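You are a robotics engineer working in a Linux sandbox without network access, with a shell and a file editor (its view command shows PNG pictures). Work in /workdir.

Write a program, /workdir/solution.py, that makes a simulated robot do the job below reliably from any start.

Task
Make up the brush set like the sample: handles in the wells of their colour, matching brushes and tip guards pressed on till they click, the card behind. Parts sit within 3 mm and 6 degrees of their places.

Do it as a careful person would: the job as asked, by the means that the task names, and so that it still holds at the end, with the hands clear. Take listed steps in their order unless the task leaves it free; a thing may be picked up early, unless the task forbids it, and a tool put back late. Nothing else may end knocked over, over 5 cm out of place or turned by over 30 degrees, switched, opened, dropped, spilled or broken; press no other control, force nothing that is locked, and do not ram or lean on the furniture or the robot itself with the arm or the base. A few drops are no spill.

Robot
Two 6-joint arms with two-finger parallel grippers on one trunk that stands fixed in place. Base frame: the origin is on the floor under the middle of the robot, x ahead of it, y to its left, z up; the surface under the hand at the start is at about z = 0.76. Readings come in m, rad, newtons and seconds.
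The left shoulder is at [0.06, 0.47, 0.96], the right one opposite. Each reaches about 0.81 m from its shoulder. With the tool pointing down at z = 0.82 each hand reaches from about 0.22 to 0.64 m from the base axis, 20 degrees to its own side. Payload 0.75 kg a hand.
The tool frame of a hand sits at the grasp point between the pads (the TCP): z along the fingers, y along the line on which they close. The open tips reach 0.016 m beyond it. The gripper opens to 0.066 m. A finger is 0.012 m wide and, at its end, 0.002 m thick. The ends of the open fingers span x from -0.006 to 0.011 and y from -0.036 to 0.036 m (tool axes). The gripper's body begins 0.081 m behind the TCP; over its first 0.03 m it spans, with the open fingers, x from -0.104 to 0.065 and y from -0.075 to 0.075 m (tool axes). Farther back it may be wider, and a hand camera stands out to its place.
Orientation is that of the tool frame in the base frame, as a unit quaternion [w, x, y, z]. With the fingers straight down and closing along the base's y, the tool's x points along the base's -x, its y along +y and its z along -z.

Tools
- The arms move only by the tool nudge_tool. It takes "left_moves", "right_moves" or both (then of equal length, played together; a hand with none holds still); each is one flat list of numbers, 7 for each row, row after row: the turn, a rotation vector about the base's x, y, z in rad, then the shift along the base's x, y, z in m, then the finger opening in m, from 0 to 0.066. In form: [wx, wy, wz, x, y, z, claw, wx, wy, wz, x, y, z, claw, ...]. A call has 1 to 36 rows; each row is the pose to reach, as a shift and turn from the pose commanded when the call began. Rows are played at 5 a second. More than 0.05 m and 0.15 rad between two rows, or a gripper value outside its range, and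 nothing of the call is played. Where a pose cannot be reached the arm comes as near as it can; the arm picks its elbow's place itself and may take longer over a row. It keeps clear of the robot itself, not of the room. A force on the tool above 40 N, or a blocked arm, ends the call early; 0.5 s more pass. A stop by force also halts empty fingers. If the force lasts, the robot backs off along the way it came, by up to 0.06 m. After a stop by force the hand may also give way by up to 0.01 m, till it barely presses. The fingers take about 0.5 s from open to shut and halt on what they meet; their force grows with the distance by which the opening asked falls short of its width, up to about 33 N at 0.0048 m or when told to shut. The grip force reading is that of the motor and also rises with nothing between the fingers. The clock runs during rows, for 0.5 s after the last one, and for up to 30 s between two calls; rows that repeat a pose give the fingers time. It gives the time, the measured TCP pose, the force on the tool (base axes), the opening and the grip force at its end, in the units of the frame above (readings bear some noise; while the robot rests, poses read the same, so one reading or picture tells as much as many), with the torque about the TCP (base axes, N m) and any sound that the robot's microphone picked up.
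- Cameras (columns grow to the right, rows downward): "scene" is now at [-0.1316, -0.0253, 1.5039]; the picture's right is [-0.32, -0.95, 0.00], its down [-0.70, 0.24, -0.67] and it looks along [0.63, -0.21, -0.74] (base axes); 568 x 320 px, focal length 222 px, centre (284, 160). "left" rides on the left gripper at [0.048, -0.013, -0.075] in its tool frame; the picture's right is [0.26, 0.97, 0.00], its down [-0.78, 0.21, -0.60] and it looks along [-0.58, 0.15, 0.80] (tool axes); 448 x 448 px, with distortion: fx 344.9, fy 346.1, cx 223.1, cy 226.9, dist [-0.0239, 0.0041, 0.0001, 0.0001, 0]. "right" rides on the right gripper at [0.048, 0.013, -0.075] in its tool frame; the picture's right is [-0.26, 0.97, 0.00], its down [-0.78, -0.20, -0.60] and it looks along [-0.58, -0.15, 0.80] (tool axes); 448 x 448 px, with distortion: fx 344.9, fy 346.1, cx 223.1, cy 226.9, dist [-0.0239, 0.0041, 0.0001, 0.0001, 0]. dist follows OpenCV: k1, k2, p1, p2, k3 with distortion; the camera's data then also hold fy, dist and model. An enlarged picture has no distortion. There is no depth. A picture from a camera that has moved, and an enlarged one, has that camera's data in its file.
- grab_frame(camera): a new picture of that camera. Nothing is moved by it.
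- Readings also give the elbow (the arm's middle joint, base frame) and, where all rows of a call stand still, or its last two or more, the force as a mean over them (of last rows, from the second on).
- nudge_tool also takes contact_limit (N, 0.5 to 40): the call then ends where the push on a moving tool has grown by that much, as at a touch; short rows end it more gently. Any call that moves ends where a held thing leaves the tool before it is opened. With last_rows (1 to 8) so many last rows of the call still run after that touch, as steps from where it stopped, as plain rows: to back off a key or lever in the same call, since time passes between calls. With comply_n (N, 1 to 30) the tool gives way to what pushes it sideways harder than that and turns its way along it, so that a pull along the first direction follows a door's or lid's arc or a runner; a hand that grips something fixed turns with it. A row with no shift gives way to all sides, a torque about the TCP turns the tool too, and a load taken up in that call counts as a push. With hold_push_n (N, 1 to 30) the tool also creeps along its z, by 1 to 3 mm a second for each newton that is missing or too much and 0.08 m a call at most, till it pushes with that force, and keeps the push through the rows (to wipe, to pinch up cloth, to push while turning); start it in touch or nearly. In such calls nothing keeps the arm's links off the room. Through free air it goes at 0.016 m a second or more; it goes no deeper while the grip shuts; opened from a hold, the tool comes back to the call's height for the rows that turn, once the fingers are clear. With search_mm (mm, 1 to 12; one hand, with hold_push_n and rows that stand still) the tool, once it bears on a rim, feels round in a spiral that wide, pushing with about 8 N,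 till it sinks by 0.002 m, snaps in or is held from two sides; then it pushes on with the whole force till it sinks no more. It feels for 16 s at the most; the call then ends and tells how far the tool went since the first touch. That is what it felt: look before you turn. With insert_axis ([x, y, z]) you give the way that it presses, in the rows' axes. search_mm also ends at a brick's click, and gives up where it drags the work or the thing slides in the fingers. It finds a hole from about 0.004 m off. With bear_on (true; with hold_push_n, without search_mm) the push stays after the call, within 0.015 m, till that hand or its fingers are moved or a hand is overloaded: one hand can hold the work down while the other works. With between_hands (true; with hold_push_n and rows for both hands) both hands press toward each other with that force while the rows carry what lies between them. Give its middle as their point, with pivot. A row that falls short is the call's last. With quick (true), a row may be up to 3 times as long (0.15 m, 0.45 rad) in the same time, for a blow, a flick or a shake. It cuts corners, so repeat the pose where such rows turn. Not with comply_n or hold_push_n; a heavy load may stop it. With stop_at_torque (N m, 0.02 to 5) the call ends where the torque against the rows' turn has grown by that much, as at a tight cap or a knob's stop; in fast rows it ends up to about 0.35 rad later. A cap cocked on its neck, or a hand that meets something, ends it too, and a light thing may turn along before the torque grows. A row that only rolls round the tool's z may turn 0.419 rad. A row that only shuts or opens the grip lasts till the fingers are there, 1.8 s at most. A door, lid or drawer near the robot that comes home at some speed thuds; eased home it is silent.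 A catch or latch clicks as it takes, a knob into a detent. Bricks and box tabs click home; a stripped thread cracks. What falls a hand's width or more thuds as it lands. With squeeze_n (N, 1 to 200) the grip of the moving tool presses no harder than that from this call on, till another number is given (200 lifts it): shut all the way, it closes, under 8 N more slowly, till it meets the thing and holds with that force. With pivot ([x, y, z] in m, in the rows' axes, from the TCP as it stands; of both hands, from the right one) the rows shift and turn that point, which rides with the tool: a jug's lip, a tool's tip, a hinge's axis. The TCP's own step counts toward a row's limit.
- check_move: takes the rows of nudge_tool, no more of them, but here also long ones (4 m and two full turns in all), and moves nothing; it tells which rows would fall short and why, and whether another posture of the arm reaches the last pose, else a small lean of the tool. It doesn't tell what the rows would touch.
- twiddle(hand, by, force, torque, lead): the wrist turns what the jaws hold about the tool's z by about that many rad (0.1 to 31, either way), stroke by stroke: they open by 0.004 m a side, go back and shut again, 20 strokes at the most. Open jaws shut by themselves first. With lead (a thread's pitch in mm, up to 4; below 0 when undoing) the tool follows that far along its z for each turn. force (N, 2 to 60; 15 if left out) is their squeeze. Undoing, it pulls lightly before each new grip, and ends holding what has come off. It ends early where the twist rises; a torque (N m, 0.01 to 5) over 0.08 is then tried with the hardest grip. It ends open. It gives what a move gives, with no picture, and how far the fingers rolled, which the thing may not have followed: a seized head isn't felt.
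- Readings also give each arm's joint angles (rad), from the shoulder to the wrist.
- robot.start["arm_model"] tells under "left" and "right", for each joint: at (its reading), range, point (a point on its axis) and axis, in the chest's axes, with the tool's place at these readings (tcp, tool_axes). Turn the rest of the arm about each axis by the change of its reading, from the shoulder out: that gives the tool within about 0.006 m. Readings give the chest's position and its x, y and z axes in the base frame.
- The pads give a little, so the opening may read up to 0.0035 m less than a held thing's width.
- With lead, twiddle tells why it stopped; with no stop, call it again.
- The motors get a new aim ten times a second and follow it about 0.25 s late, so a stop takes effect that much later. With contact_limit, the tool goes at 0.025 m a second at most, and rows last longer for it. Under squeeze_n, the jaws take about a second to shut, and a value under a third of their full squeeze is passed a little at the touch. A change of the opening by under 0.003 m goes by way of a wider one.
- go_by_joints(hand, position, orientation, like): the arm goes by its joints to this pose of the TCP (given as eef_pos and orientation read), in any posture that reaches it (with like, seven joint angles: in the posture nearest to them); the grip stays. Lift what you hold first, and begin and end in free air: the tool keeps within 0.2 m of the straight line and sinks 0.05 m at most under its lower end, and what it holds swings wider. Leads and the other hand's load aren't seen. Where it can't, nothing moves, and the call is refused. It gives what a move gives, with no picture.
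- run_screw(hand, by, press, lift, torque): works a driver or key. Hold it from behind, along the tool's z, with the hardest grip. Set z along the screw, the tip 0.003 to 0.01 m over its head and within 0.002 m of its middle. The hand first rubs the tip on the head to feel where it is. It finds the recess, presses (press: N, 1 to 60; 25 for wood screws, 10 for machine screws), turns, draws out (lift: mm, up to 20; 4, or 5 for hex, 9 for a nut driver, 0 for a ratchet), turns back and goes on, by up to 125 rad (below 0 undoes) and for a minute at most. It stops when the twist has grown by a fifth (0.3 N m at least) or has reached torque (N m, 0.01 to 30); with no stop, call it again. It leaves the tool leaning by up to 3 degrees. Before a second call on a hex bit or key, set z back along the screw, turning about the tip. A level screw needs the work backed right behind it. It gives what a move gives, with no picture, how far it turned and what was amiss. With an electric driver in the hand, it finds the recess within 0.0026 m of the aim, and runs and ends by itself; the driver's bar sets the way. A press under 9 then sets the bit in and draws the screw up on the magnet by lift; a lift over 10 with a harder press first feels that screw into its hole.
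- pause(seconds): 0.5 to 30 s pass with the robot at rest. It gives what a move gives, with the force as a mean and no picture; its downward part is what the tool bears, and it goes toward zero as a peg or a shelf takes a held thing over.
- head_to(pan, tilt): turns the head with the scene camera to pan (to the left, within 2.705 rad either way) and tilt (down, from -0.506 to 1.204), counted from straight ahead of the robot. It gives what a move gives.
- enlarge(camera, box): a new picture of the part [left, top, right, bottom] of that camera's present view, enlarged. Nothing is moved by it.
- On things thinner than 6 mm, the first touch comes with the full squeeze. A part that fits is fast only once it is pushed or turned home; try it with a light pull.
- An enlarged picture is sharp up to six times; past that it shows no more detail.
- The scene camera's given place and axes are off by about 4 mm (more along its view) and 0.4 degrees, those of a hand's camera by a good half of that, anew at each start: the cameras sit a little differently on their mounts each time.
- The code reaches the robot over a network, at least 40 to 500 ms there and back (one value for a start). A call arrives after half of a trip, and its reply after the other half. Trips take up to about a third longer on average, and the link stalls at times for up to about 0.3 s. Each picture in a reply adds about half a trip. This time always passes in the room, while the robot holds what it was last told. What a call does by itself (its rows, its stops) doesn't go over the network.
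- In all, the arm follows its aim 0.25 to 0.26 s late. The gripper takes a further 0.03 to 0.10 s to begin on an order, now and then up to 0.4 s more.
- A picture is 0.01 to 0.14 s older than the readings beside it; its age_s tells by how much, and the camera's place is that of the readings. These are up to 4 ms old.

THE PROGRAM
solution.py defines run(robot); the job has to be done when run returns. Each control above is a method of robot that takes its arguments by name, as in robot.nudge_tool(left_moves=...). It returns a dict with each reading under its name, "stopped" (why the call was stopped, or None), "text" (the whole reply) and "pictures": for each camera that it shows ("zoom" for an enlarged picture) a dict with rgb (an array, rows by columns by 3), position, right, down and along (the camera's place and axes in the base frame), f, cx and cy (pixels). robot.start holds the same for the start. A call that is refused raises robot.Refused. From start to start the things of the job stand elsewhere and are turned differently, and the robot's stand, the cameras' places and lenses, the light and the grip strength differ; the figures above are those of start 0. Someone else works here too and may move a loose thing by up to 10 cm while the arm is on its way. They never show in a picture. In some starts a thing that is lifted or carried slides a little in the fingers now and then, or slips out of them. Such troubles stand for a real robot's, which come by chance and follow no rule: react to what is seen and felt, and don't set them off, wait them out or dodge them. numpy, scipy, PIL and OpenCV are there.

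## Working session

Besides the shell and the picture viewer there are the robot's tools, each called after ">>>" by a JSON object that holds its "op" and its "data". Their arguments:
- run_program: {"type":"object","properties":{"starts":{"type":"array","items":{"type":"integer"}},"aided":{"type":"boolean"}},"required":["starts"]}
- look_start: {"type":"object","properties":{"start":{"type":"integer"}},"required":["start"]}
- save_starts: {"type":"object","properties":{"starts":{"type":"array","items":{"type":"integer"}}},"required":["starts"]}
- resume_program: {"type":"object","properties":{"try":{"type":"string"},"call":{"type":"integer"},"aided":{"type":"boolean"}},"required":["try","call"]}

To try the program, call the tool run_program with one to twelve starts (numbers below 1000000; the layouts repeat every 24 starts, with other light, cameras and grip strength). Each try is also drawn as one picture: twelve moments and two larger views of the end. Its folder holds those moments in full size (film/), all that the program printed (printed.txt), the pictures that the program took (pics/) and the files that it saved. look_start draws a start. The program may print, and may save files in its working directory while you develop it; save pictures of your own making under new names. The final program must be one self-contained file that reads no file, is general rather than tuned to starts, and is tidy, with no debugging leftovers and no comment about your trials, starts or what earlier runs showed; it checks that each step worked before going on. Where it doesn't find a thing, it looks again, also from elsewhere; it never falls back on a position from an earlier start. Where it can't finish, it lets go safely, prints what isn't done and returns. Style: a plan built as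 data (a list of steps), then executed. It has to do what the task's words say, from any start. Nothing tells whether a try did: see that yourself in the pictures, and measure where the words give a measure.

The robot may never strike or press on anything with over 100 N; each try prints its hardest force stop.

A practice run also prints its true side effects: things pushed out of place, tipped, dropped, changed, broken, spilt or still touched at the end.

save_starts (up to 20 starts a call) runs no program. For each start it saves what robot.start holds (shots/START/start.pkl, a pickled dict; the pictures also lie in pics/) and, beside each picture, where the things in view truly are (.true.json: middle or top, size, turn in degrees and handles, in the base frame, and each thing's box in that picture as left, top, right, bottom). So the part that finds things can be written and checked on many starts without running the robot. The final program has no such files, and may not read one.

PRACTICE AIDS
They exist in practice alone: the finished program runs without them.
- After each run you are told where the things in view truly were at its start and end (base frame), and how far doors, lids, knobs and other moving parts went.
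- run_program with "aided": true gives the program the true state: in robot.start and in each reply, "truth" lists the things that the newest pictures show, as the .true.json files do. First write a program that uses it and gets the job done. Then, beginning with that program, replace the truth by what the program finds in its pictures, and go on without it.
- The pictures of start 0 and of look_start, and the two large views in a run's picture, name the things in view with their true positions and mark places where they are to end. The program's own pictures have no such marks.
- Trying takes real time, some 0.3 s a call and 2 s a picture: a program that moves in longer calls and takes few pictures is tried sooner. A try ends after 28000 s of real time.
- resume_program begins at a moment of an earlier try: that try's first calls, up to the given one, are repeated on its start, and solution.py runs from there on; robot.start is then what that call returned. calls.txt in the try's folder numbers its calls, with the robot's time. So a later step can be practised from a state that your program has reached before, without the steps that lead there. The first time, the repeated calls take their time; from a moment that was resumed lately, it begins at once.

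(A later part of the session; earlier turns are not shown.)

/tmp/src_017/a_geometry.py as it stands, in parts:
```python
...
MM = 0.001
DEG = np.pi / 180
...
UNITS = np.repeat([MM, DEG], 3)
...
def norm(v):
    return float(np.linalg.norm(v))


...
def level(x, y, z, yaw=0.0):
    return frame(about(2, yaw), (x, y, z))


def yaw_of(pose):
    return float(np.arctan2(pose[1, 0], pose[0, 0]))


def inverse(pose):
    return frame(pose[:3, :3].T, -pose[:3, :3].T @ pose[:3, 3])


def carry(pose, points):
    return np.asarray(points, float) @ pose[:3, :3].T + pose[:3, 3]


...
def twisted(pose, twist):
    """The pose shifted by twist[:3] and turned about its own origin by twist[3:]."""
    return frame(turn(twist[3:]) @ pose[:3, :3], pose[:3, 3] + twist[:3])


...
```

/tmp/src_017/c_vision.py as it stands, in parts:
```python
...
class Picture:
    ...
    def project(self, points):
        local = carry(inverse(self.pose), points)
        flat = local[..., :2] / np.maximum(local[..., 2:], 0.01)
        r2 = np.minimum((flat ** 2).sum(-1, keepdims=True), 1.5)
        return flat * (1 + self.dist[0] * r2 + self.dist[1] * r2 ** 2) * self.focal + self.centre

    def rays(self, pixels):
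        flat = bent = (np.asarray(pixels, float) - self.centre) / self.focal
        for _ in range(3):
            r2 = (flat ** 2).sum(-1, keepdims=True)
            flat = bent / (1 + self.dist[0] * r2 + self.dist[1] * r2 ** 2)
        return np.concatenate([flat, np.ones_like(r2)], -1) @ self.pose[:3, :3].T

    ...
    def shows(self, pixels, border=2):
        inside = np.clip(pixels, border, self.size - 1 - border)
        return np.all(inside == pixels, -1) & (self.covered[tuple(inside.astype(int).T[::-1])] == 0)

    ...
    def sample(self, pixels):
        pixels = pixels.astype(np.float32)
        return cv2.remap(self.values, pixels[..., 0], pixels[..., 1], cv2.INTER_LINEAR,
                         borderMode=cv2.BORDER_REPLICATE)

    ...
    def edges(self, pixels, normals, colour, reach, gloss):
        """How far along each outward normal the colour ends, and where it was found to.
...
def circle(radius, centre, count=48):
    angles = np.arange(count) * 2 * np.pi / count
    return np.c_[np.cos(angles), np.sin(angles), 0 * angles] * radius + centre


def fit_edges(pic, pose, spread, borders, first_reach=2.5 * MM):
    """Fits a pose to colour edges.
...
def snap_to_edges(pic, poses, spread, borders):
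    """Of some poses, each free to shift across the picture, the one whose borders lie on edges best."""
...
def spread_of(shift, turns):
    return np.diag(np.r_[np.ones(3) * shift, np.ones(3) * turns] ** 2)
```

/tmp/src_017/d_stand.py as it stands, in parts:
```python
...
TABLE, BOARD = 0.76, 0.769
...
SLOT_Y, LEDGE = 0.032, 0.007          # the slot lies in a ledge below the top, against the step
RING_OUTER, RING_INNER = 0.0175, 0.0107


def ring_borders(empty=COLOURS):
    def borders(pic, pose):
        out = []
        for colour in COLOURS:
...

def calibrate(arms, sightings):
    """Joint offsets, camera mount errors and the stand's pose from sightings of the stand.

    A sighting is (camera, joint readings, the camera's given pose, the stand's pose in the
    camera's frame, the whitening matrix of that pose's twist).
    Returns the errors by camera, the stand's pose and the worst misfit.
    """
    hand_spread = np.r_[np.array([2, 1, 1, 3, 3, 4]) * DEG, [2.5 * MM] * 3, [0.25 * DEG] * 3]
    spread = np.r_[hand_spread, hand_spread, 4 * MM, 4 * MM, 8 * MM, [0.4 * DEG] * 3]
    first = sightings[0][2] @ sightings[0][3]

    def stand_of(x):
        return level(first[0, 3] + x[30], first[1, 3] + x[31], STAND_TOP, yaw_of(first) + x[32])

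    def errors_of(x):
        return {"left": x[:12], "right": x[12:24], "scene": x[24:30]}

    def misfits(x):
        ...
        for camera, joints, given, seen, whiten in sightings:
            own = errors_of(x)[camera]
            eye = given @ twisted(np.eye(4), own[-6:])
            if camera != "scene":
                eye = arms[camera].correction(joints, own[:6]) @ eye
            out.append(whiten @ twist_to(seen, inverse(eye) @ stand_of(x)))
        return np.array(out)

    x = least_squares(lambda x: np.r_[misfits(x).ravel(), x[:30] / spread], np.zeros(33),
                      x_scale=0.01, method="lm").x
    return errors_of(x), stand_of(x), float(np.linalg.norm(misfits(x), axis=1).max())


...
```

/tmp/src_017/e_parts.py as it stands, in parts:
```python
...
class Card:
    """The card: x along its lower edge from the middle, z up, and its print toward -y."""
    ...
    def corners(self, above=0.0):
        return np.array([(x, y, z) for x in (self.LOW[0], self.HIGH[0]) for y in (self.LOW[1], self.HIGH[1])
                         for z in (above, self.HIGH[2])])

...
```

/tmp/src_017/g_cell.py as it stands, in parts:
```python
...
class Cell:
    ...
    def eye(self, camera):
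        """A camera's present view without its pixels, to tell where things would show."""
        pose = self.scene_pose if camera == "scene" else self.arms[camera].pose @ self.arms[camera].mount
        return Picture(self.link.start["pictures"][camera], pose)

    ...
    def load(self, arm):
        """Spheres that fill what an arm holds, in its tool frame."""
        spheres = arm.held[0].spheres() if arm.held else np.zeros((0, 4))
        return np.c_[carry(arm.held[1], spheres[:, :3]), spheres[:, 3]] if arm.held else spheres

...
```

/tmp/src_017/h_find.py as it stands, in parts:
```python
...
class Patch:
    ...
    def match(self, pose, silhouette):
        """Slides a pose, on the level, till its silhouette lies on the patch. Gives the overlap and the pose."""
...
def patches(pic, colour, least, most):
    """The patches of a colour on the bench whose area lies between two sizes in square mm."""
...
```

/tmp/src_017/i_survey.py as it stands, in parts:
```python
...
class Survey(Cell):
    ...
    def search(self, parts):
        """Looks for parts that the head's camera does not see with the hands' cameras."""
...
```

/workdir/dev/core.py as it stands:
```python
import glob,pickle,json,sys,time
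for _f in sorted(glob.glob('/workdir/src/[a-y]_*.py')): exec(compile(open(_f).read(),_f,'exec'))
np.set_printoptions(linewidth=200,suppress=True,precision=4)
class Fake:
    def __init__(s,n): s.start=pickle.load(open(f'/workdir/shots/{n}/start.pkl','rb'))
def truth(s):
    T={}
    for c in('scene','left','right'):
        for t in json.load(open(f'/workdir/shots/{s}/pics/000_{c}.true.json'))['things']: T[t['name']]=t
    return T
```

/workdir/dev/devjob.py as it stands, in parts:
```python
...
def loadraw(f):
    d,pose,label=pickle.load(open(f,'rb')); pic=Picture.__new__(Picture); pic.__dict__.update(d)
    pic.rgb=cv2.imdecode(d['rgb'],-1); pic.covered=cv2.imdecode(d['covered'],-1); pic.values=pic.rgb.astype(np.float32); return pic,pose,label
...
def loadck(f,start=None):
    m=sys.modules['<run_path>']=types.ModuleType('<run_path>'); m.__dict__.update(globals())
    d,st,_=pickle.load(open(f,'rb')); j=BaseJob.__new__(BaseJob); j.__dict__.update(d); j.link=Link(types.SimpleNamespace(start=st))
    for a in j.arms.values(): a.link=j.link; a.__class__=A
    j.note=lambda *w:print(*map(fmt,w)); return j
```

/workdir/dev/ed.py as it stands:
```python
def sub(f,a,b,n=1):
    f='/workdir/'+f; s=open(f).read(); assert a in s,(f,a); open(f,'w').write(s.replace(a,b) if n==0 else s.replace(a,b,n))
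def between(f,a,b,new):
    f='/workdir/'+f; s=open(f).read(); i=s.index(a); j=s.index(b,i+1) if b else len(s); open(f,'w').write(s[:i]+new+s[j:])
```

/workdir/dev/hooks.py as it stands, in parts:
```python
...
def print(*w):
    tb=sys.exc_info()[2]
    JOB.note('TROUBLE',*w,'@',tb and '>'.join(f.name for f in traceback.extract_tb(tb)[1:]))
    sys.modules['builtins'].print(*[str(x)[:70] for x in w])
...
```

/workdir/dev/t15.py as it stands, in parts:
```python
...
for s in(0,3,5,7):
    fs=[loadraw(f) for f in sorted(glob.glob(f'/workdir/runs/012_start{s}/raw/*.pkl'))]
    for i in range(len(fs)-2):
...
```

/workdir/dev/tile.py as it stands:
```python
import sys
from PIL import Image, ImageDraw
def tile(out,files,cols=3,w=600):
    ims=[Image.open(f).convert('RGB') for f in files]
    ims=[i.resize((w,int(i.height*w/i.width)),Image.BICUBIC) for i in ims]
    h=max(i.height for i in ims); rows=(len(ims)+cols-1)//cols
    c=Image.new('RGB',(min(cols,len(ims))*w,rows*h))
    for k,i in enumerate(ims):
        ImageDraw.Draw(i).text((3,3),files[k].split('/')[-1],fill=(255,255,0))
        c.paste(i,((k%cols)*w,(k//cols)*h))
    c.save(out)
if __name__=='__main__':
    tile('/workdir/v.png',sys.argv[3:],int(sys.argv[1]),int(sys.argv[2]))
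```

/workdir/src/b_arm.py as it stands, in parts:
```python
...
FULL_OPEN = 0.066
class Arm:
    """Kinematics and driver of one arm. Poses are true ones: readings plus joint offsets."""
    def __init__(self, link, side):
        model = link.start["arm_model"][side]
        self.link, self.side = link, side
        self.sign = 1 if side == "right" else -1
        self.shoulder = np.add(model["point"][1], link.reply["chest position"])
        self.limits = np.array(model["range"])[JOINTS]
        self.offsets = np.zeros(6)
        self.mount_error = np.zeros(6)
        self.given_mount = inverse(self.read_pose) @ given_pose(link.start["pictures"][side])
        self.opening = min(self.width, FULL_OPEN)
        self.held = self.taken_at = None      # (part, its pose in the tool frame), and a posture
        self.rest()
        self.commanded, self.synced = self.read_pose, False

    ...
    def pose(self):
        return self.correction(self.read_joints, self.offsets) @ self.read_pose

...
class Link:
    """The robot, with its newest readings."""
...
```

View /workdir/v.png

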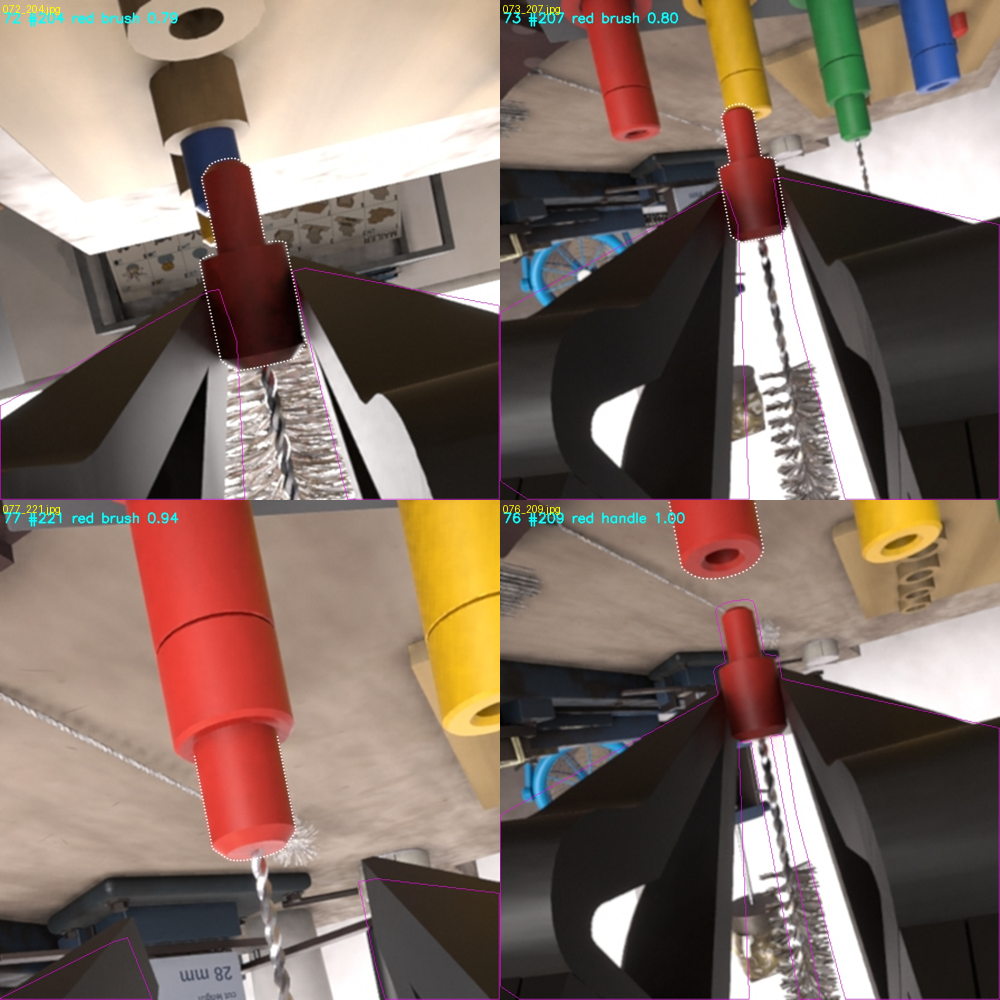

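```bash
cd /workdir/dev; cat > t24.py <<'E'
from devjob import *
for d in sorted(glob.glob('/workdir/runs/01[78]_start*')):
    n=int(d.split('start')[1]); T=truth(n%24).get('header card'); out=[]
    for f in sorted(glob.glob(d+'/ck_*.pkl'),key=lambda f:int(f.split('ck_')[1][:-4]))[1::4][:6]:
        c=loadck(f).card; out.append(None if c.pose is None else '%d,%d,%d'%(*((c.pose[:2,3]-T['centre'][:2])/MM),yaw_of(c.pose)/DEG-T['yaw']))
    print(n,out)
E
python3 t24.py; ls ../runs/018_start30/raw/*_8.pkl ../runs/018_start30/raw/*_33.pkl
```

```text
0 ['-2,-6,2', '3,4,2', '3,4,2', '5,4,2', '6,5,2', '6,5,-1']
1 ['10,-1,2', '1,4,2', '1,4,2', '0,3,1', '0,3,1']
13 ['2,3,2', '-3,-2,1', '-3,-2,1', '-3,-2,1', '-2,-1,1', '-99,274,-8']
17 ['-8,9,3', '-3,5,3', '-3,5,3', '-3,5,3', '-2,4,3', '-2,4,3']
26 ['-10,10,1', '-4,-3,2', '-4,-3,2', '-4,-5,2', '-9,-6,-2']
27 ['-4,-6,2', '1,1,3', '1,1,3', '3,1,3', '2,1,0']
28 ['-7,5,4', '-9,-5,3', '-9,-5,3', '-9,-6,3', '-9,-6,3', '-9,-6,3']
29 ['11,-14,2', '-3,3,3', '-3,2,3', '1,3,3', '-1,-1,-1']
30 ['-202,-208,264', '-199,-220,264', '-201,-219,264', '-202,-219,266', '-201,-218,266', '41,16,2']
31 ['-8,6,3', '0,5,1', '0,5,1', '1,4,3', '1,4,3', '-65,292,218']
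33 ['-7,1,4', '-6,-1,4', '-6,-1,4', '-6,-1,4', '-6,-1,4']
41 ['-4,6,3', '-2,4,3', '-2,4,3', '-2,4,3', '1,3,3', '1,3,3']
../runs/018_start30/raw/001_8.pkl
../runs/018_start30/raw/002_8.pkl
../runs/018_start30/raw/003_8.pkl
../runs/018_start30/raw/004_8.pkl
../runs/018_start30/raw/013_33.pkl
../runs/018_start30/raw/014_33.pkl
../runs/018_start30/raw/015_33.pkl
../runs/018_start30/raw/016_33.pkl
```

```bash
cd /workdir/dev; cat > t25.py <<'E'
from devjob import *
card=Card(); band=card.corners(card.BAND)
for d in sorted(glob.glob('/workdir/runs/01[678]_start*')):
    n=int(d.split('start')[1]); T=truth(n%24).get('header card'); k=0; out=[]
    for f in sorted(glob.glob(d+'/raw/*.pkl'))[:20]:
        pic,_,label=loadraw(f)
        if 'tile' not in label: continue
        k+=1
        if k>3: break
        pic.covered[:]=0
        def silhouette(pose): return [(band, cv2.convexHull(pic.project(carry(pose, band)).astype(np.float32))[:, 0])]
        for patch in patches(pic,None,1200,8000):
            facing = np.arctan2(*pic.rays(patch.middle)[1::-1]) - np.pi / 2
            overlap, pose = max((patch.match(level(0, 0, BOARD, facing + yaw * DEG), silhouette) for yaw in range(-70, 71, 2)), key=lambda tried: tried[0])
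            def light(lo,hi): return pic.sample(pic.project(carry(pose,[[(x,0,z) for x in np.linspace(-.07,.07,60)] for z in np.linspace(lo,hi,10)]))).mean(-1)
            b=light(.088,.109); body=light(.04,.075); dark=np.percentile(b,25)
            out.append('%s ov%.2f let%.2f body%.1f'%(((pose[:2,3]-T['centre'][:2])/MM).astype(int),overlap,(b>1.6*dark).mean(),np.median(body)/dark))
    print(n,' | '.join(out))
E
python3 t25.py
```

```text
11 [-6  8] ov0.78 let0.35 body3.0 | [-6  8] ov0.79 let0.35 body3.0
13 [2 3] ov0.78 let0.40 body2.7 | [2 3] ov0.79 let0.39 body2.7
17 [-8  9] ov0.74 let0.35 body2.8 | [-8  9] ov0.75 let0.35 body2.8
4 [ 7 -1] ov0.75 let0.46 body2.8 | [ 7 -1] ov0.76 let0.45 body2.8
0 [-2 -5] ov0.72 let0.47 body2.8 | [-2 -6] ov0.73 let0.45 body2.8
1 [-277   -1] ov0.47 let0.44 body3.1 | [10 -1] ov0.78 let0.45 body2.8 | [10 -1] ov0.79 let0.44 body2.8
13 [2 3] ov0.78 let0.40 body2.7 | [2 3] ov0.79 let0.39 body2.7
17 [-8  9] ov0.74 let0.39 body2.8 | [-8  9] ov0.75 let0.36 body2.8
26 [-10  10] ov0.77 let0.45 body2.8 | [-10  10] ov0.78 let0.42 body2.8
27 [-4 -6] ov0.80 let0.38 body2.9 | [-4 -5] ov0.81 let0.36 body2.9
28 [-7  5] ov0.70 let0.38 body2.8 | [-7  4] ov0.72 let0.38 body2.8
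29 [ 11 -14] ov0.75 let0.46 body2.8 | [ 11 -14] ov0.75 let0.44 body2.8
30 [-2  4] ov0.79 let0.37 body3.0 | [-202 -208] ov0.53 let0.09 body4.5 | [-3  4] ov0.79 let0.34 body3.0
31 [-8  6] ov0.78 let0.35 body2.9 | [-8  6] ov0.78 let0.34 body2.9
33 [-7  1] ov0.71 let0.45 body2.9
41 [-4  6] ov0.71 let0.42 body2.8 | [-4  6] ov0.72 let0.42 body2.8
```

```bash
cd /workdir; awk '/plan red guard/{f=1} f' runs/018_start30/log.txt | grep -v "settle\|CHECK\|spots\|found .* guard\|stand score\| set " | sed 's/  */ /g' | cut -c1-130 | sed -n '1,36p'; echo ...; awk '/#663 TROUBLE/{f=1} f' runs/018_start30/log.txt | grep -v "settle\|CHECK\|spots\|found .* guard\|stand score" | sed 's/  */ /g' | cut -c1-130 | sed -n '1,16p'
```

```text
 532.3 #316 plan red guard right 0.5105 [1.2,0.8,1.2,0.0,0.7,-0.1] 0.016 None
 544.1 #318 sight red guard [0.3000,0.0793,0.7733] [0.6,-0.5,4.3,-0.1,0.3,0.1] 1
 547.1 #321 sight red guard [0.3006,0.0797,0.7723] [-0.1,-0.9,0.8,-0.2,0.2,0.0] 1
 548.4 #322 at e [-0.9,-1.0,1.5] w29.4 F [-2.6,-6.6,2.3] 
 549.8 #323 shut e [-2.0,-0.0,1.3] w11.4 F [-3.5,-7.6,2.2] 
 551.2 #324 up e [-2.0,-1.3,-4.3] w11.4 F [1.2,2.2,-4.1] 
 551.2 #325 held red guard [-0.3,2.3,-0.5,-0.5,0.1,0.1] 0.0114 0.8429
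 555.9 #327 held red guard [0.3,-0.1,0.4,-0.2,0.2,0.1] 0.0114 0.8261
 562.0 #331 watch [9.3,3.7] beside -0.1962 surprise -0.6865 [-0.6,-0.3]
 573.6 #339 over e [0.5,0.1,0.1] w11.4 F [0.5,-0.3,2.4] off [-0.1,-0.1,4.1]
 575.1 #340 enter e [2.1,0.8,2.2] w11.4 F [2.4,0.7,6.0] off [1.7,0.7,-1.7]
 576.1 #341 enter e [2.2,0.5,5.1] w11.4 F [0.5,0.1,7.6] off [1.8,0.5,-1.8]
 577.2 #343 held red guard [-0.2,0.1,-0.5,-0.1,0.1,0.0] 0.0114 0.8551
 584.6 #353 over e [0.2,-0.7,0.2] w11.4 F [0.4,0.6,2.4] off [-0.4,-0.8,4.2]
 586.0 #354 enter e [1.7,0.2,2.9] w11.4 F [1.8,1.6,7.2] off [1.2,0.1,-1.1]
 587.0 #355 enter e [2.6,0.9,5.7] w11.4 F [3.3,2.4,10.0] off [2.3,1.0,-1.3]
 588.2 #357 held red guard [0.1,-0.5,-0.0,-0.0,0.2,0.0] 0.0114 0.9242
 595.7 #367 over e [0.1,-0.4,0.7] w11.4 F [0.3,0.6,2.3] off [-0.6,-0.6,4.7]
 597.0 #368 enter e [1.0,0.3,3.1] w11.4 F [2.6,1.9,5.8] off [0.5,0.2,-0.9]
 598.0 #369 enter e [2.1,1.3,5.9] w11.4 F [2.0,2.3,9.8] off [1.7,1.3,-1.1]
 599.2 #371 held red guard [-0.1,0.3,-0.1,-0.2,-0.0,0.1] 0.0114 0.8696
 608.7 #382 over e [-0.5,0.2,0.9] w11.4 F [0.9,0.5,2.4] off [-1.2,0.0,4.9]
 610.1 #383 enter e [1.3,-0.1,2.9] w11.4 F [0.7,1.7,6.7] off [0.8,-0.2,-1.1]
 611.1 #384 enter e [2.5,1.1,5.6] w11.4 F [3.7,2.5,11.7] off [2.1,1.1,-1.3]
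 612.2 #386 held red guard [-0.1,0.3,-0.1,-0.0,-0.1,-0.0] 0.0114 0.8382
 619.5 #396 over e [-0.2,-0.0,0.4] w11.4 F [0.1,-0.4,2.6] off [-0.8,-0.2,4.4]
 620.9 #397 enter e [0.7,0.2,3.0] w11.4 F [-0.2,0.2,6.1] off [0.2,0.1,-0.9]
 621.8 #398 enter e [1.9,1.1,5.5] w11.4 F [3.1,3.1,10.1] off [1.6,1.1,-1.4]
 623.0 #400 held red guard [-0.0,-0.1,0.0,0.0,-0.1,0.0] 0.0114 0.8406
 623.0 #400 TROUBLE the red guard does not go in @ fit_next>deliver>insert
 625.4 #402 SURVEY
 638.3 #411 held red guard [0.2,-1.0,-0.0,0.4,-0.0,-0.2] 0.0114 0.9451
 647.2 #413 held red guard [-0.1,0.9,-0.0,-0.2,-0.1,0.0] 0.0114 0.8657
 652.8 #416 watch [9.8,2.1] beside -0.2602 surprise 0.2443 [0.2,0.1]
 666.0 #424 over e [0.2,-0.4,-0.6] w11.4 F [0.1,0.4,2.6] off [0.4,-0.3,3.4]
 667.4 #425 enter e [1.5,0.3,3.1] w11.4 F [1.4,1.4,6.0] off [1.8,0.5,-0.9]
...
 911.1 #663 TROUBLE the red guard does not go in @ fit_next>deliver>insert
 913.5 #665 SURVEY
 926.3 #673 set [0.6,-1.8,0.8,-0.1,-0.1,0.1] 0.7155
 926.3 #674 held red guard [0.1,-0.6,-0.1,0.4,-0.0,-0.1] 0.0112 0.9405
 935.2 #676 held red guard [-0.1,1.0,0.2,-0.2,-0.2,0.1] 0.0112 0.8636
 940.5 #679 watch [9.8,2.1] beside 0.03123 surprise 0.17 [0.2,0.0]
 946.3 #682 watch [3.3,9.5] beside 3.916 surprise -1.814 [0.6,-2.0]
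 950.3 #684 over e [0.2,0.6,0.6] w11.2 F [0.6,0.6,1.8] off [0.8,-1.3,4.6]
 951.7 #685 enter e [-0.7,-0.0,0.4] w11.2 F [-0.9,-0.1,2.5] off [-0.1,-2.0,-3.6]
 952.6 #686 enter e [-0.3,0.2,1.2] w11.2 F [0.3,0.0,3.9] off [0.3,-1.7,-5.8]
 953.6 #687 > nudge_tool None heard: snap
 953.6 #687 press 3 e [-0.4,-0.5,-1.5] w11.2 F [-1.5,-0.7,5.0] off [0.1,-2.5,-8.5]
 958.1 #692 sight red guard [0.4391,-0.1590,0.9611] [2.0,-1.3,0.6,0.0,0.1,-0.0] 1
 958.1 #692 fitted red guard [2.1,-3.8,0.2,0.0,0.5,-169.9]
 958.1 #692 plan blue guard right 0.595 [1.2,0.9,1.1,0.0,0.6,-0.1] 0.016 None
 968.6 #695 sight blue guard [0.3051,0.1327,0.7745] [1.1,-0.7,5.5,-0.3,0.3,0.0] 1
```

```bash
cd /workdir; d=runs/018_start30/fits; ls $d/*_33[0-9].jpg $d/*_68[0-2].jpg | tr '\n' ' '; python3 dev/tile.py 3 420 $d/*_333.jpg $d/*_334.jpg $d/*_335.jpg $d/*_681.jpg $d/*_682.jpg $d/*_331.jpg
```

```text
runs/018_start30/fits/127_330.jpg runs/018_start30/fits/128_331.jpg runs/018_start30/fits/129_333.jpg runs/018_start30/fits/130_334.jpg runs/018_start30/fits/131_336.jpg runs/018_start30/fits/132_337.jpg runs/018_start30/fits/293_681.jpg runs/018_start30/fits/294_682.jpg Traceback (most recent call last):
  File "/workdir/dev/tile.py", line 13, in <module>
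    tile('/workdir/v.png',sys.argv[3:],int(sys.argv[1]),int(sys.argv[2]))
    ~~~~^^^^^^^^^^^^^^^^^^^^^^^^^^^^^^^^^^^^^^^^^^^^^^^^^^^^^^^^^^^^^^^^^
  File "/workdir/dev/tile.py", line 4, in tile
    ims=[Image.open(f).convert('RGB') for f in files]
         ~~~~~~~~~~^^^
    fp = builtins.open(filename, "rb")
FileNotFoundError: [Errno 2] No such file or directory: 'runs/018_start30/fits/*_335.jpg'
```

View /workdir/v.png

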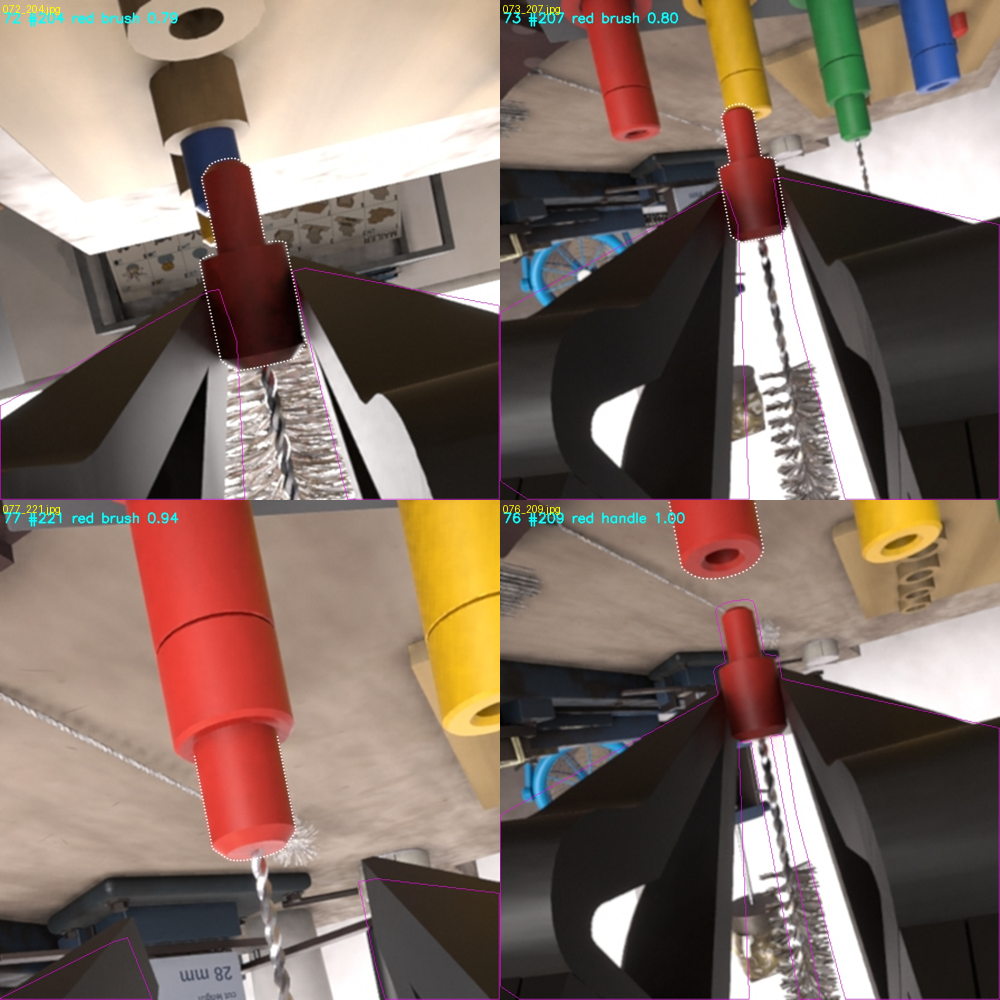

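```bash
cd /workdir; d=runs/018_start30/fits; python3 dev/tile.py 3 400 $d/*_333.jpg $d/*_334.jpg $d/*_682.jpg
```

```text
(no output)
```

View /workdir/v.png

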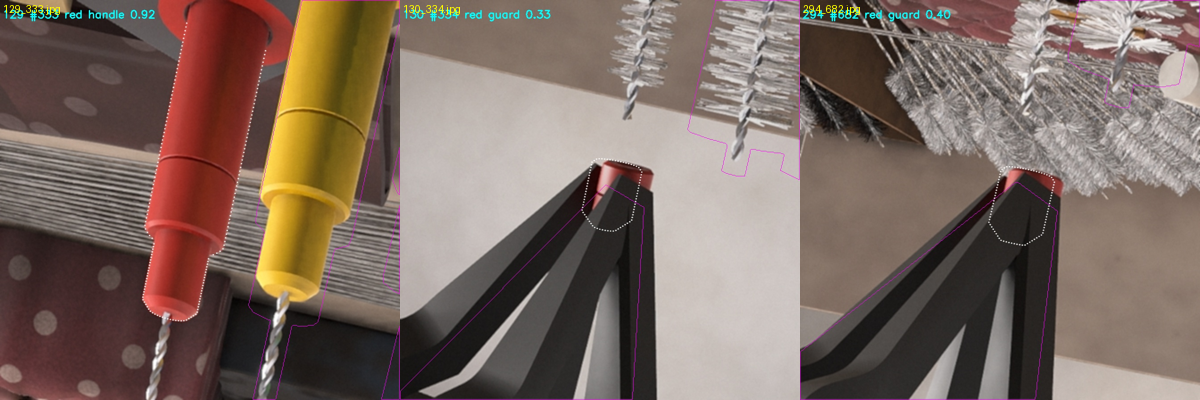

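```bash
cd /workdir/dev; cat > stats.py <<'E'
import sys,glob,re
for d in sorted(glob.glob('/workdir/runs/'+sys.argv[1]+'_start*')):
    out={'handle':[],'brush':[],'guard':[]}; n=w=0; last=None; offs=[]; tr=[]
    for l in open(d+'/log.txt'):
        if ' plan ' in l: n=w=0
        if '  over ' in l: n+=1
        if ' watch ' in l: w+=1
        m=re.search(r'fitted (\w+) (\w+)',l)
        if m: out[m[2]].append('%d'%n+('w%d'%w if w else ''))
        if 'TROUBLE' in l: tr.append(l.split('TROUBLE')[1].split('@')[0].strip().replace('the ',''))
    print(d.split('/')[-1],*[' '.join(v)+' |' for v in out.values()],l.split()[0],'; '.join('%s x%d'%(t,tr.count(t)) for t in dict.fromkeys(tr))[:200])
E
python3 stats.py '01[78]'; grep -h " guard " ../runs/018_start*/log.txt | grep -c sight; cat > t26.py <<'E'
from devjob import *
import collections
S=[]
for d in sorted(glob.glob('/workdir/runs/01[78]_start*')):
    if d.endswith('30'): continue
    L=open(d+'/log.txt').read()
    calls={int(x) for x in re.findall(r'#(\d+) watch',L)}
    for f in sorted(glob.glob(d+'/raw/*.pkl')):
        c=int(f.split('_')[-1][:-4])
        if c in calls:
            lab=pickle.load(open(f,'rb'))[2]
            if 'guard' in lab: S.append((float(lab.split()[-1]),f))
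S.sort(); print(len(S),[s for s,_ in S][:30]); print(' '.join(f.replace('raw','fits').replace('.pkl','.jpg') for s,f in S[:12]),file=open('/tmp/l.txt','w'))
E
python3 t26.py; python3 tile.py 4 300 $(cat /tmp/l.txt)
```

```text
017_start0 3w3 1 1 1 | 1 1 1 1 | 1w3 1w2 1w2 1w2 | 781.9 right arm was stopped: out of reach x1
017_start1 1 1 1 1 | 1 1 1 1 | 1w2 1w2 1w2 1w2 | 867.9 
017_start13 1 1 1 1 | 1 1 1 1 | 1w2 1w2 1w2 1w2 | 770.2 
017_start17 1 1 2w1 1 | 1 1 1 |  | 771.0 no hand can get at blue brush x16; not done: press brushes into handles x1; not done: press tip guards onto brushes x1; not done: stand card in slot behind them x1
018_start26 1 1 1 1 | 1 1 1 1 | 1w2 1w2 1w2 1w2 | 704.2 
018_start27 1 1 2w1 1 | 1 1 2w1 1 | 1w2 1w2 1w2 1w2 | 808.5 
018_start28 1 1 1 |  |  | 892.5 blue handle is not in hand x3; blue handle is not where it seemed to be x1; blue handle is not to be found x12; not done: put handles into wells of their colour x1; not done: press brushes into handle
018_start29 2w1 2w1 1 1 | 1 1 1 1 | 1w2 1w2 1w2 1w2 | 858.0 card is not where it should be x1
018_start30 1 1 1 4w5 | 1 1 1 1 | 21w6 1w1 1w2 1w2 | 1294.4 blue brush does not look as it should x1; blue handle is not where it was x2; red guard does not go in x4; green guard is not where it was x1; right arm could not follow x3
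018_start31 1 1 1 1 | 1 2w1 1 1 | 1w2 1w2 1w2 1w2 | 802.4 stand is not where it was x16
018_start33 1 1 1 1 | 1 1 1 1 | 1w2 1w2 1w2 1w2 | 763.4 
018_start41 3w3 1 1 1 | 1 1 1 1 | 1w2 1w2 1w2 1w2 | 832.7 blue guard is not where it was x1
93
73 [0.67, 0.69, 0.77, 0.78, 0.78, 0.79, 0.79, 0.79, 0.79, 0.8, 0.8, 0.8, 0.8, 0.81, 0.81, 0.81, 0.81, 0.82, 0.84, 0.84, 0.84, 0.84, 0.84, 0.84, 0.85, 0.85, 0.85, 0.86, 0.86, 0.86]
```

View /workdir/v.png

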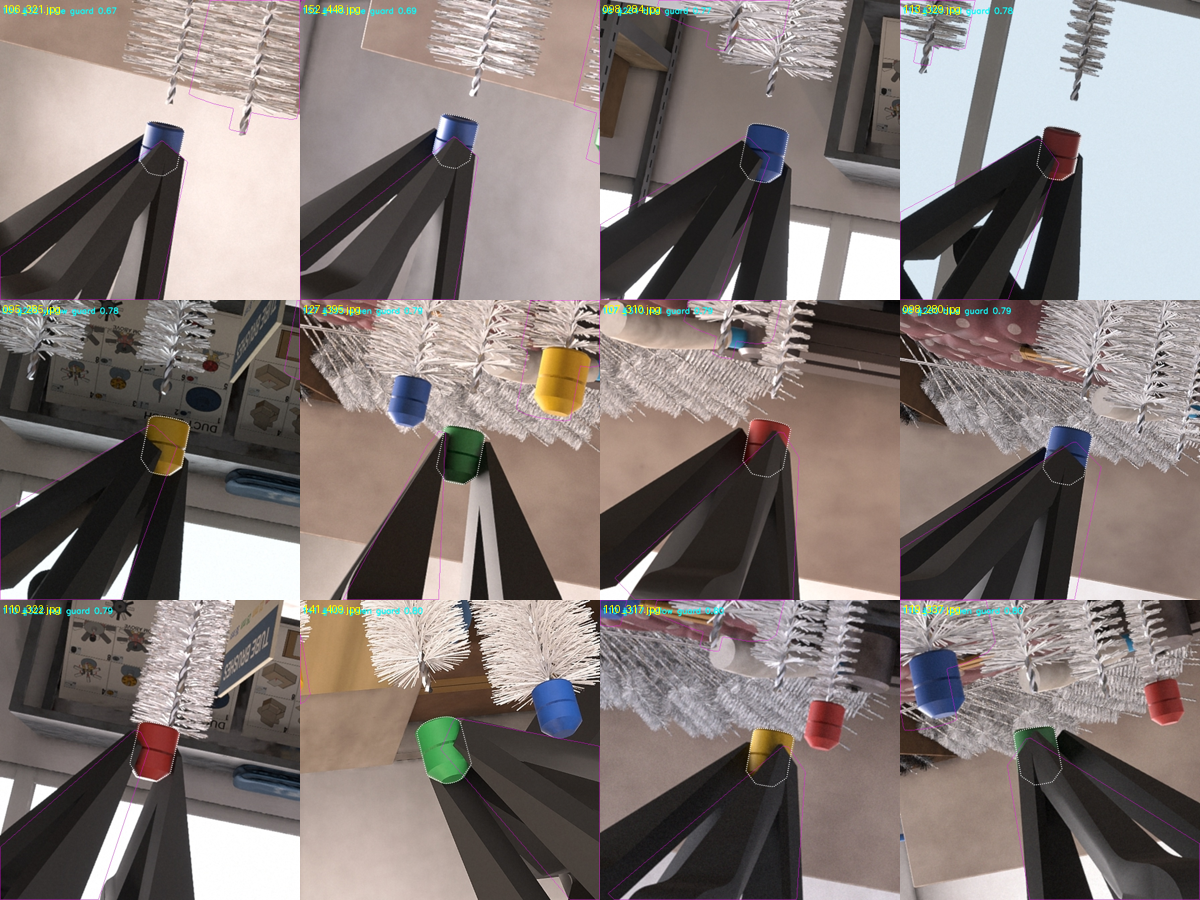

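```bash
cd /workdir/dev; cat > t27.py <<'E'
from devjob import *
ims=[]
for n in (30,28,26,27):
  for side in ('right',):
    f=sorted(glob.glob(f'/workdir/runs/018_start{n}/raw/*.pkl'))[4]; pic,_,lab=loadraw(f)
    st=loadck(f'/workdir/runs/018_start{n}/ck_0.pkl').link.start
    a=Arm(Link(types.SimpleNamespace(start=st)),side); pic.pose=a.given_mount; k=5
    row=[]
    for sg in (-1,1):
        c=pic.project(np.array([2.5,33*sg,16])*MM).astype(int); x0,y0=np.clip(c-40,0,448-80)
        im=cv2.resize((255*(pic.rgb[y0:y0+80,x0:x0+80]/255.)**.6).astype(np.uint8),None,fx=4,fy=4,interpolation=cv2.INTER_CUBIC)
        for p in [(8,33,16),(-3,33,16),(8,35,16),(-3,35,16),(11.4,33,6),(-6.7,33,6)]:
            u=(pic.project(np.array(p)*(1,sg,1)*MM)-(x0,y0)+.5)*4-.5; cv2.circle(im,tuple(int(v) for v in u),2,(255,0,0),-1)
        row.append(im)
    ims.append(np.hstack(row))
cv2.imwrite('/workdir/v.png',np.vstack([np.hstack(ims[:2]),np.hstack(ims[2:])])[...,::-1])
for d in sorted(glob.glob('/workdir/runs/018_start*')):
    j=loadck(sorted(glob.glob(d+'/ck_*.pkl'),key=os.path.getmtime)[3]); print(d[-2:],[a.mount_error/UNITS for a in j.arms.values()], j.link.start['right_grip_width'])
E
python3 t27.py
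```

```text
26 [array([ 0.334 , -0.3032, -2.5583,  0.0182,  0.2892,  0.2194]), array([ 2.6195, -4.2013,  0.9443, -0.0099, -0.2361, -0.2052])] 0.066
27 [array([ 0.0464, -0.3994,  1.1445, -0.2008,  0.2527,  0.2075]), array([ 2.6478, -1.375 ,  1.5346, -0.1634, -0.221 , -0.1937])] 0.0661
28 [array([ 0.2355,  1.7099, -0.0707, -0.1227, -0.0587, -0.0723]), array([-1.7648, -3.2527,  1.303 , -0.2243,  0.1276,  0.1017])] 0.066
29 [array([-0.8548,  0.8828, -0.6336, -0.0457,  0.2558,  0.2138]), array([ 1.7867, -0.8616,  2.8285, -0.0968, -0.106 , -0.0982])] 0.0659
30 [array([-2.744 , -4.0269,  1.5209, -0.2152, -0.1078, -0.047 ]), array([ 1.7651,  2.5887, -2.5461,  0.1597, -0.2022, -0.1613])] 0.0659
31 [array([-2.1532, -2.5263,  1.3433, -0.2223, -0.0806, -0.0327]), array([ 0.6078,  1.6267, -5.8187,  0.3704,  0.2795,  0.2023])] 0.0659
33 [array([ 1.447 ,  1.0918, -1.6448,  0.0718,  0.0415,  0.0139]), array([-1.3968, -1.886 ,  2.4554, -0.3182,  0.203 ,  0.184 ])] 0.066
41 [array([ 0.7649, -0.5146, -1.7412, -0.2969,  0.0157,  0.009 ]), array([-0.4369, -1.8016,  0.2547, -0.0595, -0.032 , -0.0042])] 0.066
```

View /workdir/v.png

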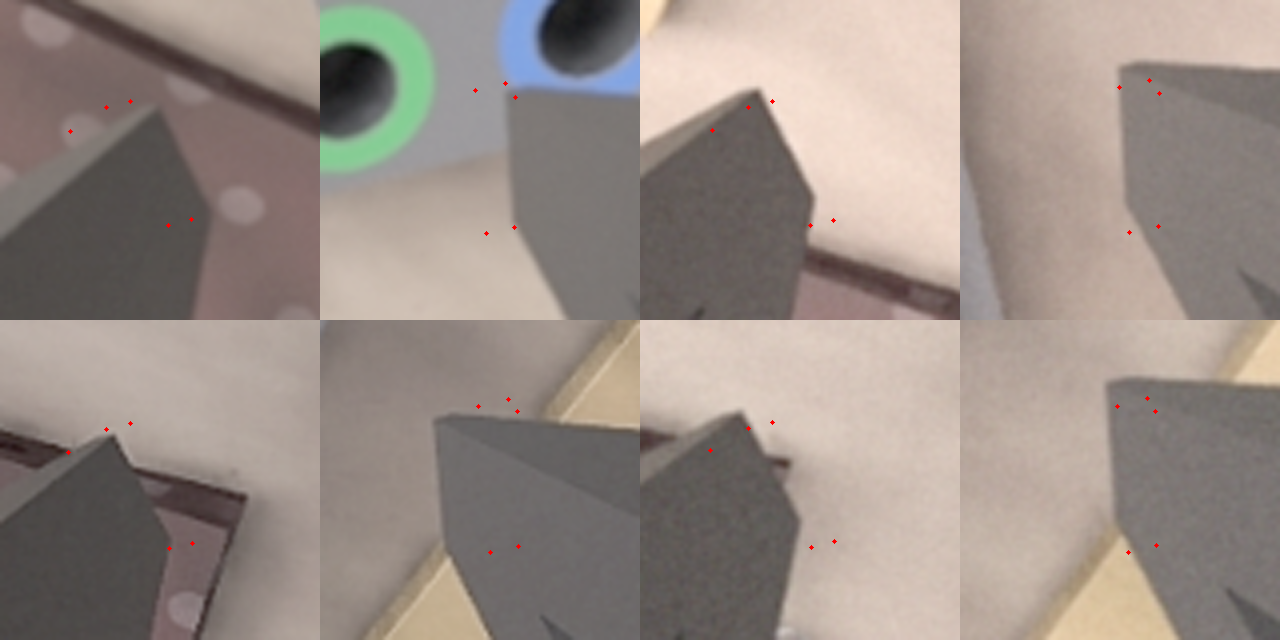

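```bash
cd /workdir/dev; cat > t28.py <<'E'
from devjob import *
P=[]
for n in range(24):
    st=Fake(n).start
    for side in ('left','right'):
        a=Arm(Link(types.SimpleNamespace(start=st)),side); P.append(Picture(st['pictures'][side],a.given_mount))
def outline(g):
    xa,xb,d,t,sa,ty,sb,tb=g
    return np.array([(xb-14*sb,d+14*tb,2),(xb,d,16),(xa,d,16),(xa,d+t,16),(xa+14*sa,d+t+14*ty,2)])
def paths(g):
    o=outline(g); out=[]
    for sg in (1,-1):
        c=((o+(0,33,0))*(1,sg,1)*MM)[::sg]
        for a,b,n in zip(c,c[1:],(12,10,0,12)[::sg]):
            if n: out.append(a+(b-a)*np.linspace(.08,.92,n+1)[:,None])
    return np.vstack([p[:-1] for p in out]),np.vstack([p[1:] for p in out])
g=np.array([7.5,-2.3,0,1,.34,.3,.37,0]); spread=spread_of(2.5*MM,.05*DEG)
for it in range(4):
    here,there=paths(g); B=lambda pic,pose:[(None,here,there)]; D=[]
    for pic in P:
        pose,info,share=fit_edges(pic,snap_to_edges(pic,[np.eye(4)],spread,B),spread,B,1.5*MM)
        a,b=pic.project(carry(pose,here)),pic.project(carry(pose,there)); nrm=(b-a)[:,::-1]*[1,-1]; nrm/=np.linalg.norm(nrm,axis=1)[:,None]
        off,found=pic.edges((a+b)/2,nrm,None,4 if it<2 else 2.5,0); found&=pic.shows(a,5)
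        D.append((pic,pose[:3,3],(a+b)/2+nrm*off[:,None],nrm,found,share))
    def res(x):
        h,t=paths(x[:8]); m=(h+t)/2; out=[]
        for i,(pic,_,tg,nrm,f,_) in enumerate(D):
            s=x[8+3*i:11+3*i]; r=((pic.project(m+s*MM)-tg)*nrm).sum(1)[f]; out+=[r/np.sqrt(1+(r/.7)**2)/.5,s/2.5]
        return np.concatenate(out+[[x[7]*100]])
    x=least_squares(res,np.r_[g,np.ravel([d[1] for d in D])/MM],method='lm',max_nfev=1500).x; g=x[:8]; S=x[8:].reshape(-1,3)
    print(g,'shift mean',S.mean(0),'sd',S.std(0),'share',np.percentile([d[5] for d in D],(0,10,50)))
print(outline(g)); print(S[0::2].mean(0),S[1::2].mean(0))
E
python3 t28.py
```

```text
[ 8.9188 -0.9858 -0.5111  2.582   0.2164  0.4768  0.3104  0.0745] shift mean [-0.0001 -0.4657 -0.0995] sd [1.696  1.7868 1.7695] share [0.3235 0.4118 0.5147]
[ 8.8323 -1.0105 -0.3794  2.0087  0.2061  0.4154  0.3177  0.0782] shift mean [-0.0001 -0.367  -0.032 ] sd [1.7409 1.6601 1.8381] share [0.4265 0.6485 0.8456]
[ 8.7481 -1.0436 -0.2843  2.2239  0.1989  0.4463  0.3204  0.0792] shift mean [-0.0001 -0.3422 -0.0325] sd [1.8567 1.6245 1.9743] share [0.4559 0.6471 0.9632]
[ 8.7207 -1.0471 -0.2585  2.3426  0.2037  0.427   0.3245  0.081 ] shift mean [-0.0001 -0.3274 -0.032 ] sd [1.8095 1.674  1.9494] share [0.4559 0.6338 0.9632]
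[[-5.5908  0.8758  2.    ]
 [-1.0471 -0.2585 16.    ]
 [ 8.7207 -0.2585 16.    ]
 [ 8.7207  2.0841 16.    ]
 [11.5729  8.0625  2.    ]]
[ 0.0125 -0.7618 -0.1984] [-0.0127  0.1069  0.1345]
```

```bash
cd /workdir/dev; python3 - <<'E'
from ed import *
sub('src/d_stand.py','''def calibrate(arms, sightings):
    """Joint offsets, camera mount errors and the stand's pose from sightings of the stand.

    A sighting is (camera, joint readings, the camera's given pose, the stand's pose in the
    camera's frame, the whitening matrix of that pose's twist).
''','''def find_fingertips(arm, pic):
    """Where the middle between the open fingertips lies in the frame of the hand's camera, or None."""
    paths = []
    for side in (1, -1):
        corners = ((FINGERTIP + (0, FULL_OPEN / 2, 0)) * (1, side, 1))[::side]
        paths += [np.linspace(a + 0.08 * (b - a), b - 0.08 * (b - a), 12)
                  for a, b in zip(corners, corners[1:]) if norm(b - a) > 5 * MM]
    outline = [(None, np.vstack([path[:-1] for path in paths]), np.vstack([path[1:] for path in paths]))]
    pic, spread = copy.copy(pic), spread_of(2.5 * MM, 0.05 * DEG)
    pic.pose, pic.covered = arm.given_mount, np.zeros_like(pic.covered)
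    pose = snap_to_edges(pic, [np.eye(4)], spread, lambda *_: outline)
    pose, _, share = fit_edges(pic, pose, spread, lambda *_: outline, 1.5 * MM)
    return carry(inverse(pic.pose) @ pose, BETWEEN_TIPS) if share > 0.7 else None


def calibrate(arms, sightings, tips):
    """Joint offsets, camera mount errors and the stand's pose from sightings of the stand.

    A sighting is (camera, joint readings, the camera's given pose, the stand's pose in the
    camera's frame, the whitening matrix of that pose's twist); tips lists for each hand
    where its camera has seen the fingertips.
''')
sub('src/d_stand.py','''    x = least_squares(lambda x: np.r_[misfits(x).ravel(), x[:30] / spread], np.zeros(33),
                      x_scale=0.01, method="lm").x
''','''    def tip_misfits(x):
        return [(carry(arms[side].given_mount @ twisted(np.eye(4), errors_of(x)[side][6:]), np.median(seen, 0))
                 - BETWEEN_TIPS) / (0.35 * MM) for side, seen in tips.items() if seen]

    x = least_squares(lambda x: np.r_[misfits(x).ravel(), np.ravel(tip_misfits(x)), x[:30] / spread],
                      np.zeros(33), x_scale=0.01, method="lm").x
''')
sub('src/d_stand.py','''RING_OUTER, RING_INNER = 0.0175, 0.0107
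''','''RING_OUTER, RING_INNER = 0.0175, 0.0107

# The outline of a fingertip as its hand's camera sees it: in the tool frame, with y from the pad.
FINGERTIP = np.array([(-5.6, 0.9, 2), (-1.05, -0.25, 16), (8.7, -0.25, 16), (8.7, 2.1, 16), (11.6, 8.05, 2)]) * MM
BETWEEN_TIPS = np.array([4, 0, 16]) * MM
''')
E
cat > t29.py <<'E'
from devjob import *
for d in sorted(glob.glob('/workdir/runs/01[78]_start*')):
    j=loadck(sorted(glob.glob(d+'/ck_*.pkl'),key=os.path.getmtime)[3]); R=[loadraw(f) for f in sorted(glob.glob(d+'/raw/*.pkl'))[4:12]]
    L=open(d+'/log.txt').read(); s=d[-2:]
    for side,rr in (('right',R[:4]),('left',R[4:])):
        a=j.arms[side]; T=[find_fingertips(a,r[0]) for r in rr]; T=np.array([t for t in T if t is not None])
        if not len(T): print(s,side,None); continue
        m=np.median(T,0); ys=[float(y) for sd,y in re.findall(r'plan \w+ \w+ (left|right)(?:(?!plan ).)*? held \w+ \w+ \[[^,]*,([^,]*),',L,re.S) if sd==side]
        print(s,side[0],len(T),'sd',(T.std(0)/MM).round(1),'given',((carry(a.given_mount,m)-BETWEEN_TIPS)/MM).round(1),'calibrated',((carry(a.mount,m)-BETWEEN_TIPS)/MM).round(1),'held y %.1f'%np.mean(ys or [9]))
E
python3 t29.py
```

```text
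t0 r 2 sd [0. 0. 0.] given [ 1.1  0.7 -3.1] calibrated [-0.2  1.4  0.6] held y 0.5
t0 l 3 sd [0.2 0.3 0.7] given [ 3.1  0.2 -2.7] calibrated [ 1.1  0.8 -1.5] held y 0.7
t1 r 4 sd [0.  0.  0.1] given [1.2 0.9 0.1] calibrated [-0.4  0.7  0.2] held y 0.6
t1 l 4 sd [0. 0. 0.] given [-2.9  1.   1.5] calibrated [ 0.7  2.1 -2.2] held y 0.2
13 r 4 sd [0. 0. 0.] given [-2.  -0.9 -0.8] calibrated [-0.9  0.2 -1. ] held y 0.2
13 l 3 sd [0. 0. 0.] given [ 1.2  0.3 -2. ] calibrated [ 1.3  0.6 -1.6] held y -0.6
17 r 4 sd [0. 0. 0.] given [ 0.2  2.  -0.2] calibrated [-0.1  1.5 -0.1] held y 0.1
17 l 4 sd [0. 0. 0.] given [ 1.3  1.4 -1.1] calibrated [ 1.6  1.1 -0.1] held y 0.4
26 r 3 sd [0.  0.  0.1] given [-1.8 -2.5  1.3] calibrated [-0.3 -1.2 -0.5] held y -0.8
26 l 4 sd [0. 0. 0.] given [-3.4  0.9 -1.9] calibrated [-0.2  2.3  1.4] held y 0.8
27 r 4 sd [0. 0. 0.] given [ 1.6 -0.9 -2. ] calibrated [ 0.8 -0.5 -1. ] held y -0.5
27 l 4 sd [0. 0. 0.] given [-0.9 -0.3 -0.6] calibrated [-0.4  1.9  1.3] held y 1.0
28 r 4 sd [0.  0.  0.1] given [ 1.  -0.2 -1.1] calibrated [-0.5 -0.4 -2.3] held y -0.0
28 l 4 sd [0.  0.  0.1] given [-5.2  0.5  0.7] calibrated [-4.1 -1.3  3.5] held y -0.7
29 r 4 sd [0.  0.  0.1] given [ 1.3 -0.4 -0.9] calibrated [ 1.  -0.9 -1.9] held y -0.6
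29 l 3 sd [0. 0. 0.] given [ 1.9 -0.2 -2.4] calibrated [1.2 1.6 0.3] held y 0.5
30 r 4 sd [0.  0.  0.1] given [-1.3  2.  -0.6] calibrated [ 1.4 -0.4  2.9] held y 0.4
30 l 4 sd [0.  0.  0.1] given [ 0.9 -1.8 -0.8] calibrated [ 0.9 -0.4 -4.2] held y 0.2
31 r 4 sd [0.  0.1 0.1] given [-2.4  2.1 -1.3] calibrated [-1.   0.1  1.1] held y -0.3
31 left None
33 r 4 sd [0.  0.  0.1] given [ 1.  -2.7  0.5] calibrated [ 0.8 -1.2 -1.4] held y -0.1
33 l 4 sd [0. 0. 0.] given [ 0.7 -0.2 -0.4] calibrated [-0.  -1.   2.4] held y 0.4
41 r 3 sd [0.  0.  0.1] given [-1.7 -0.8  1.8] calibrated [-1.   0.2  0.5] held y 0.5
41 l 4 sd [0.  0.1 0.1] given [-1.7  0.9 -3.4] calibrated [-0.7  0.1 -2.2] held y 0.1
```

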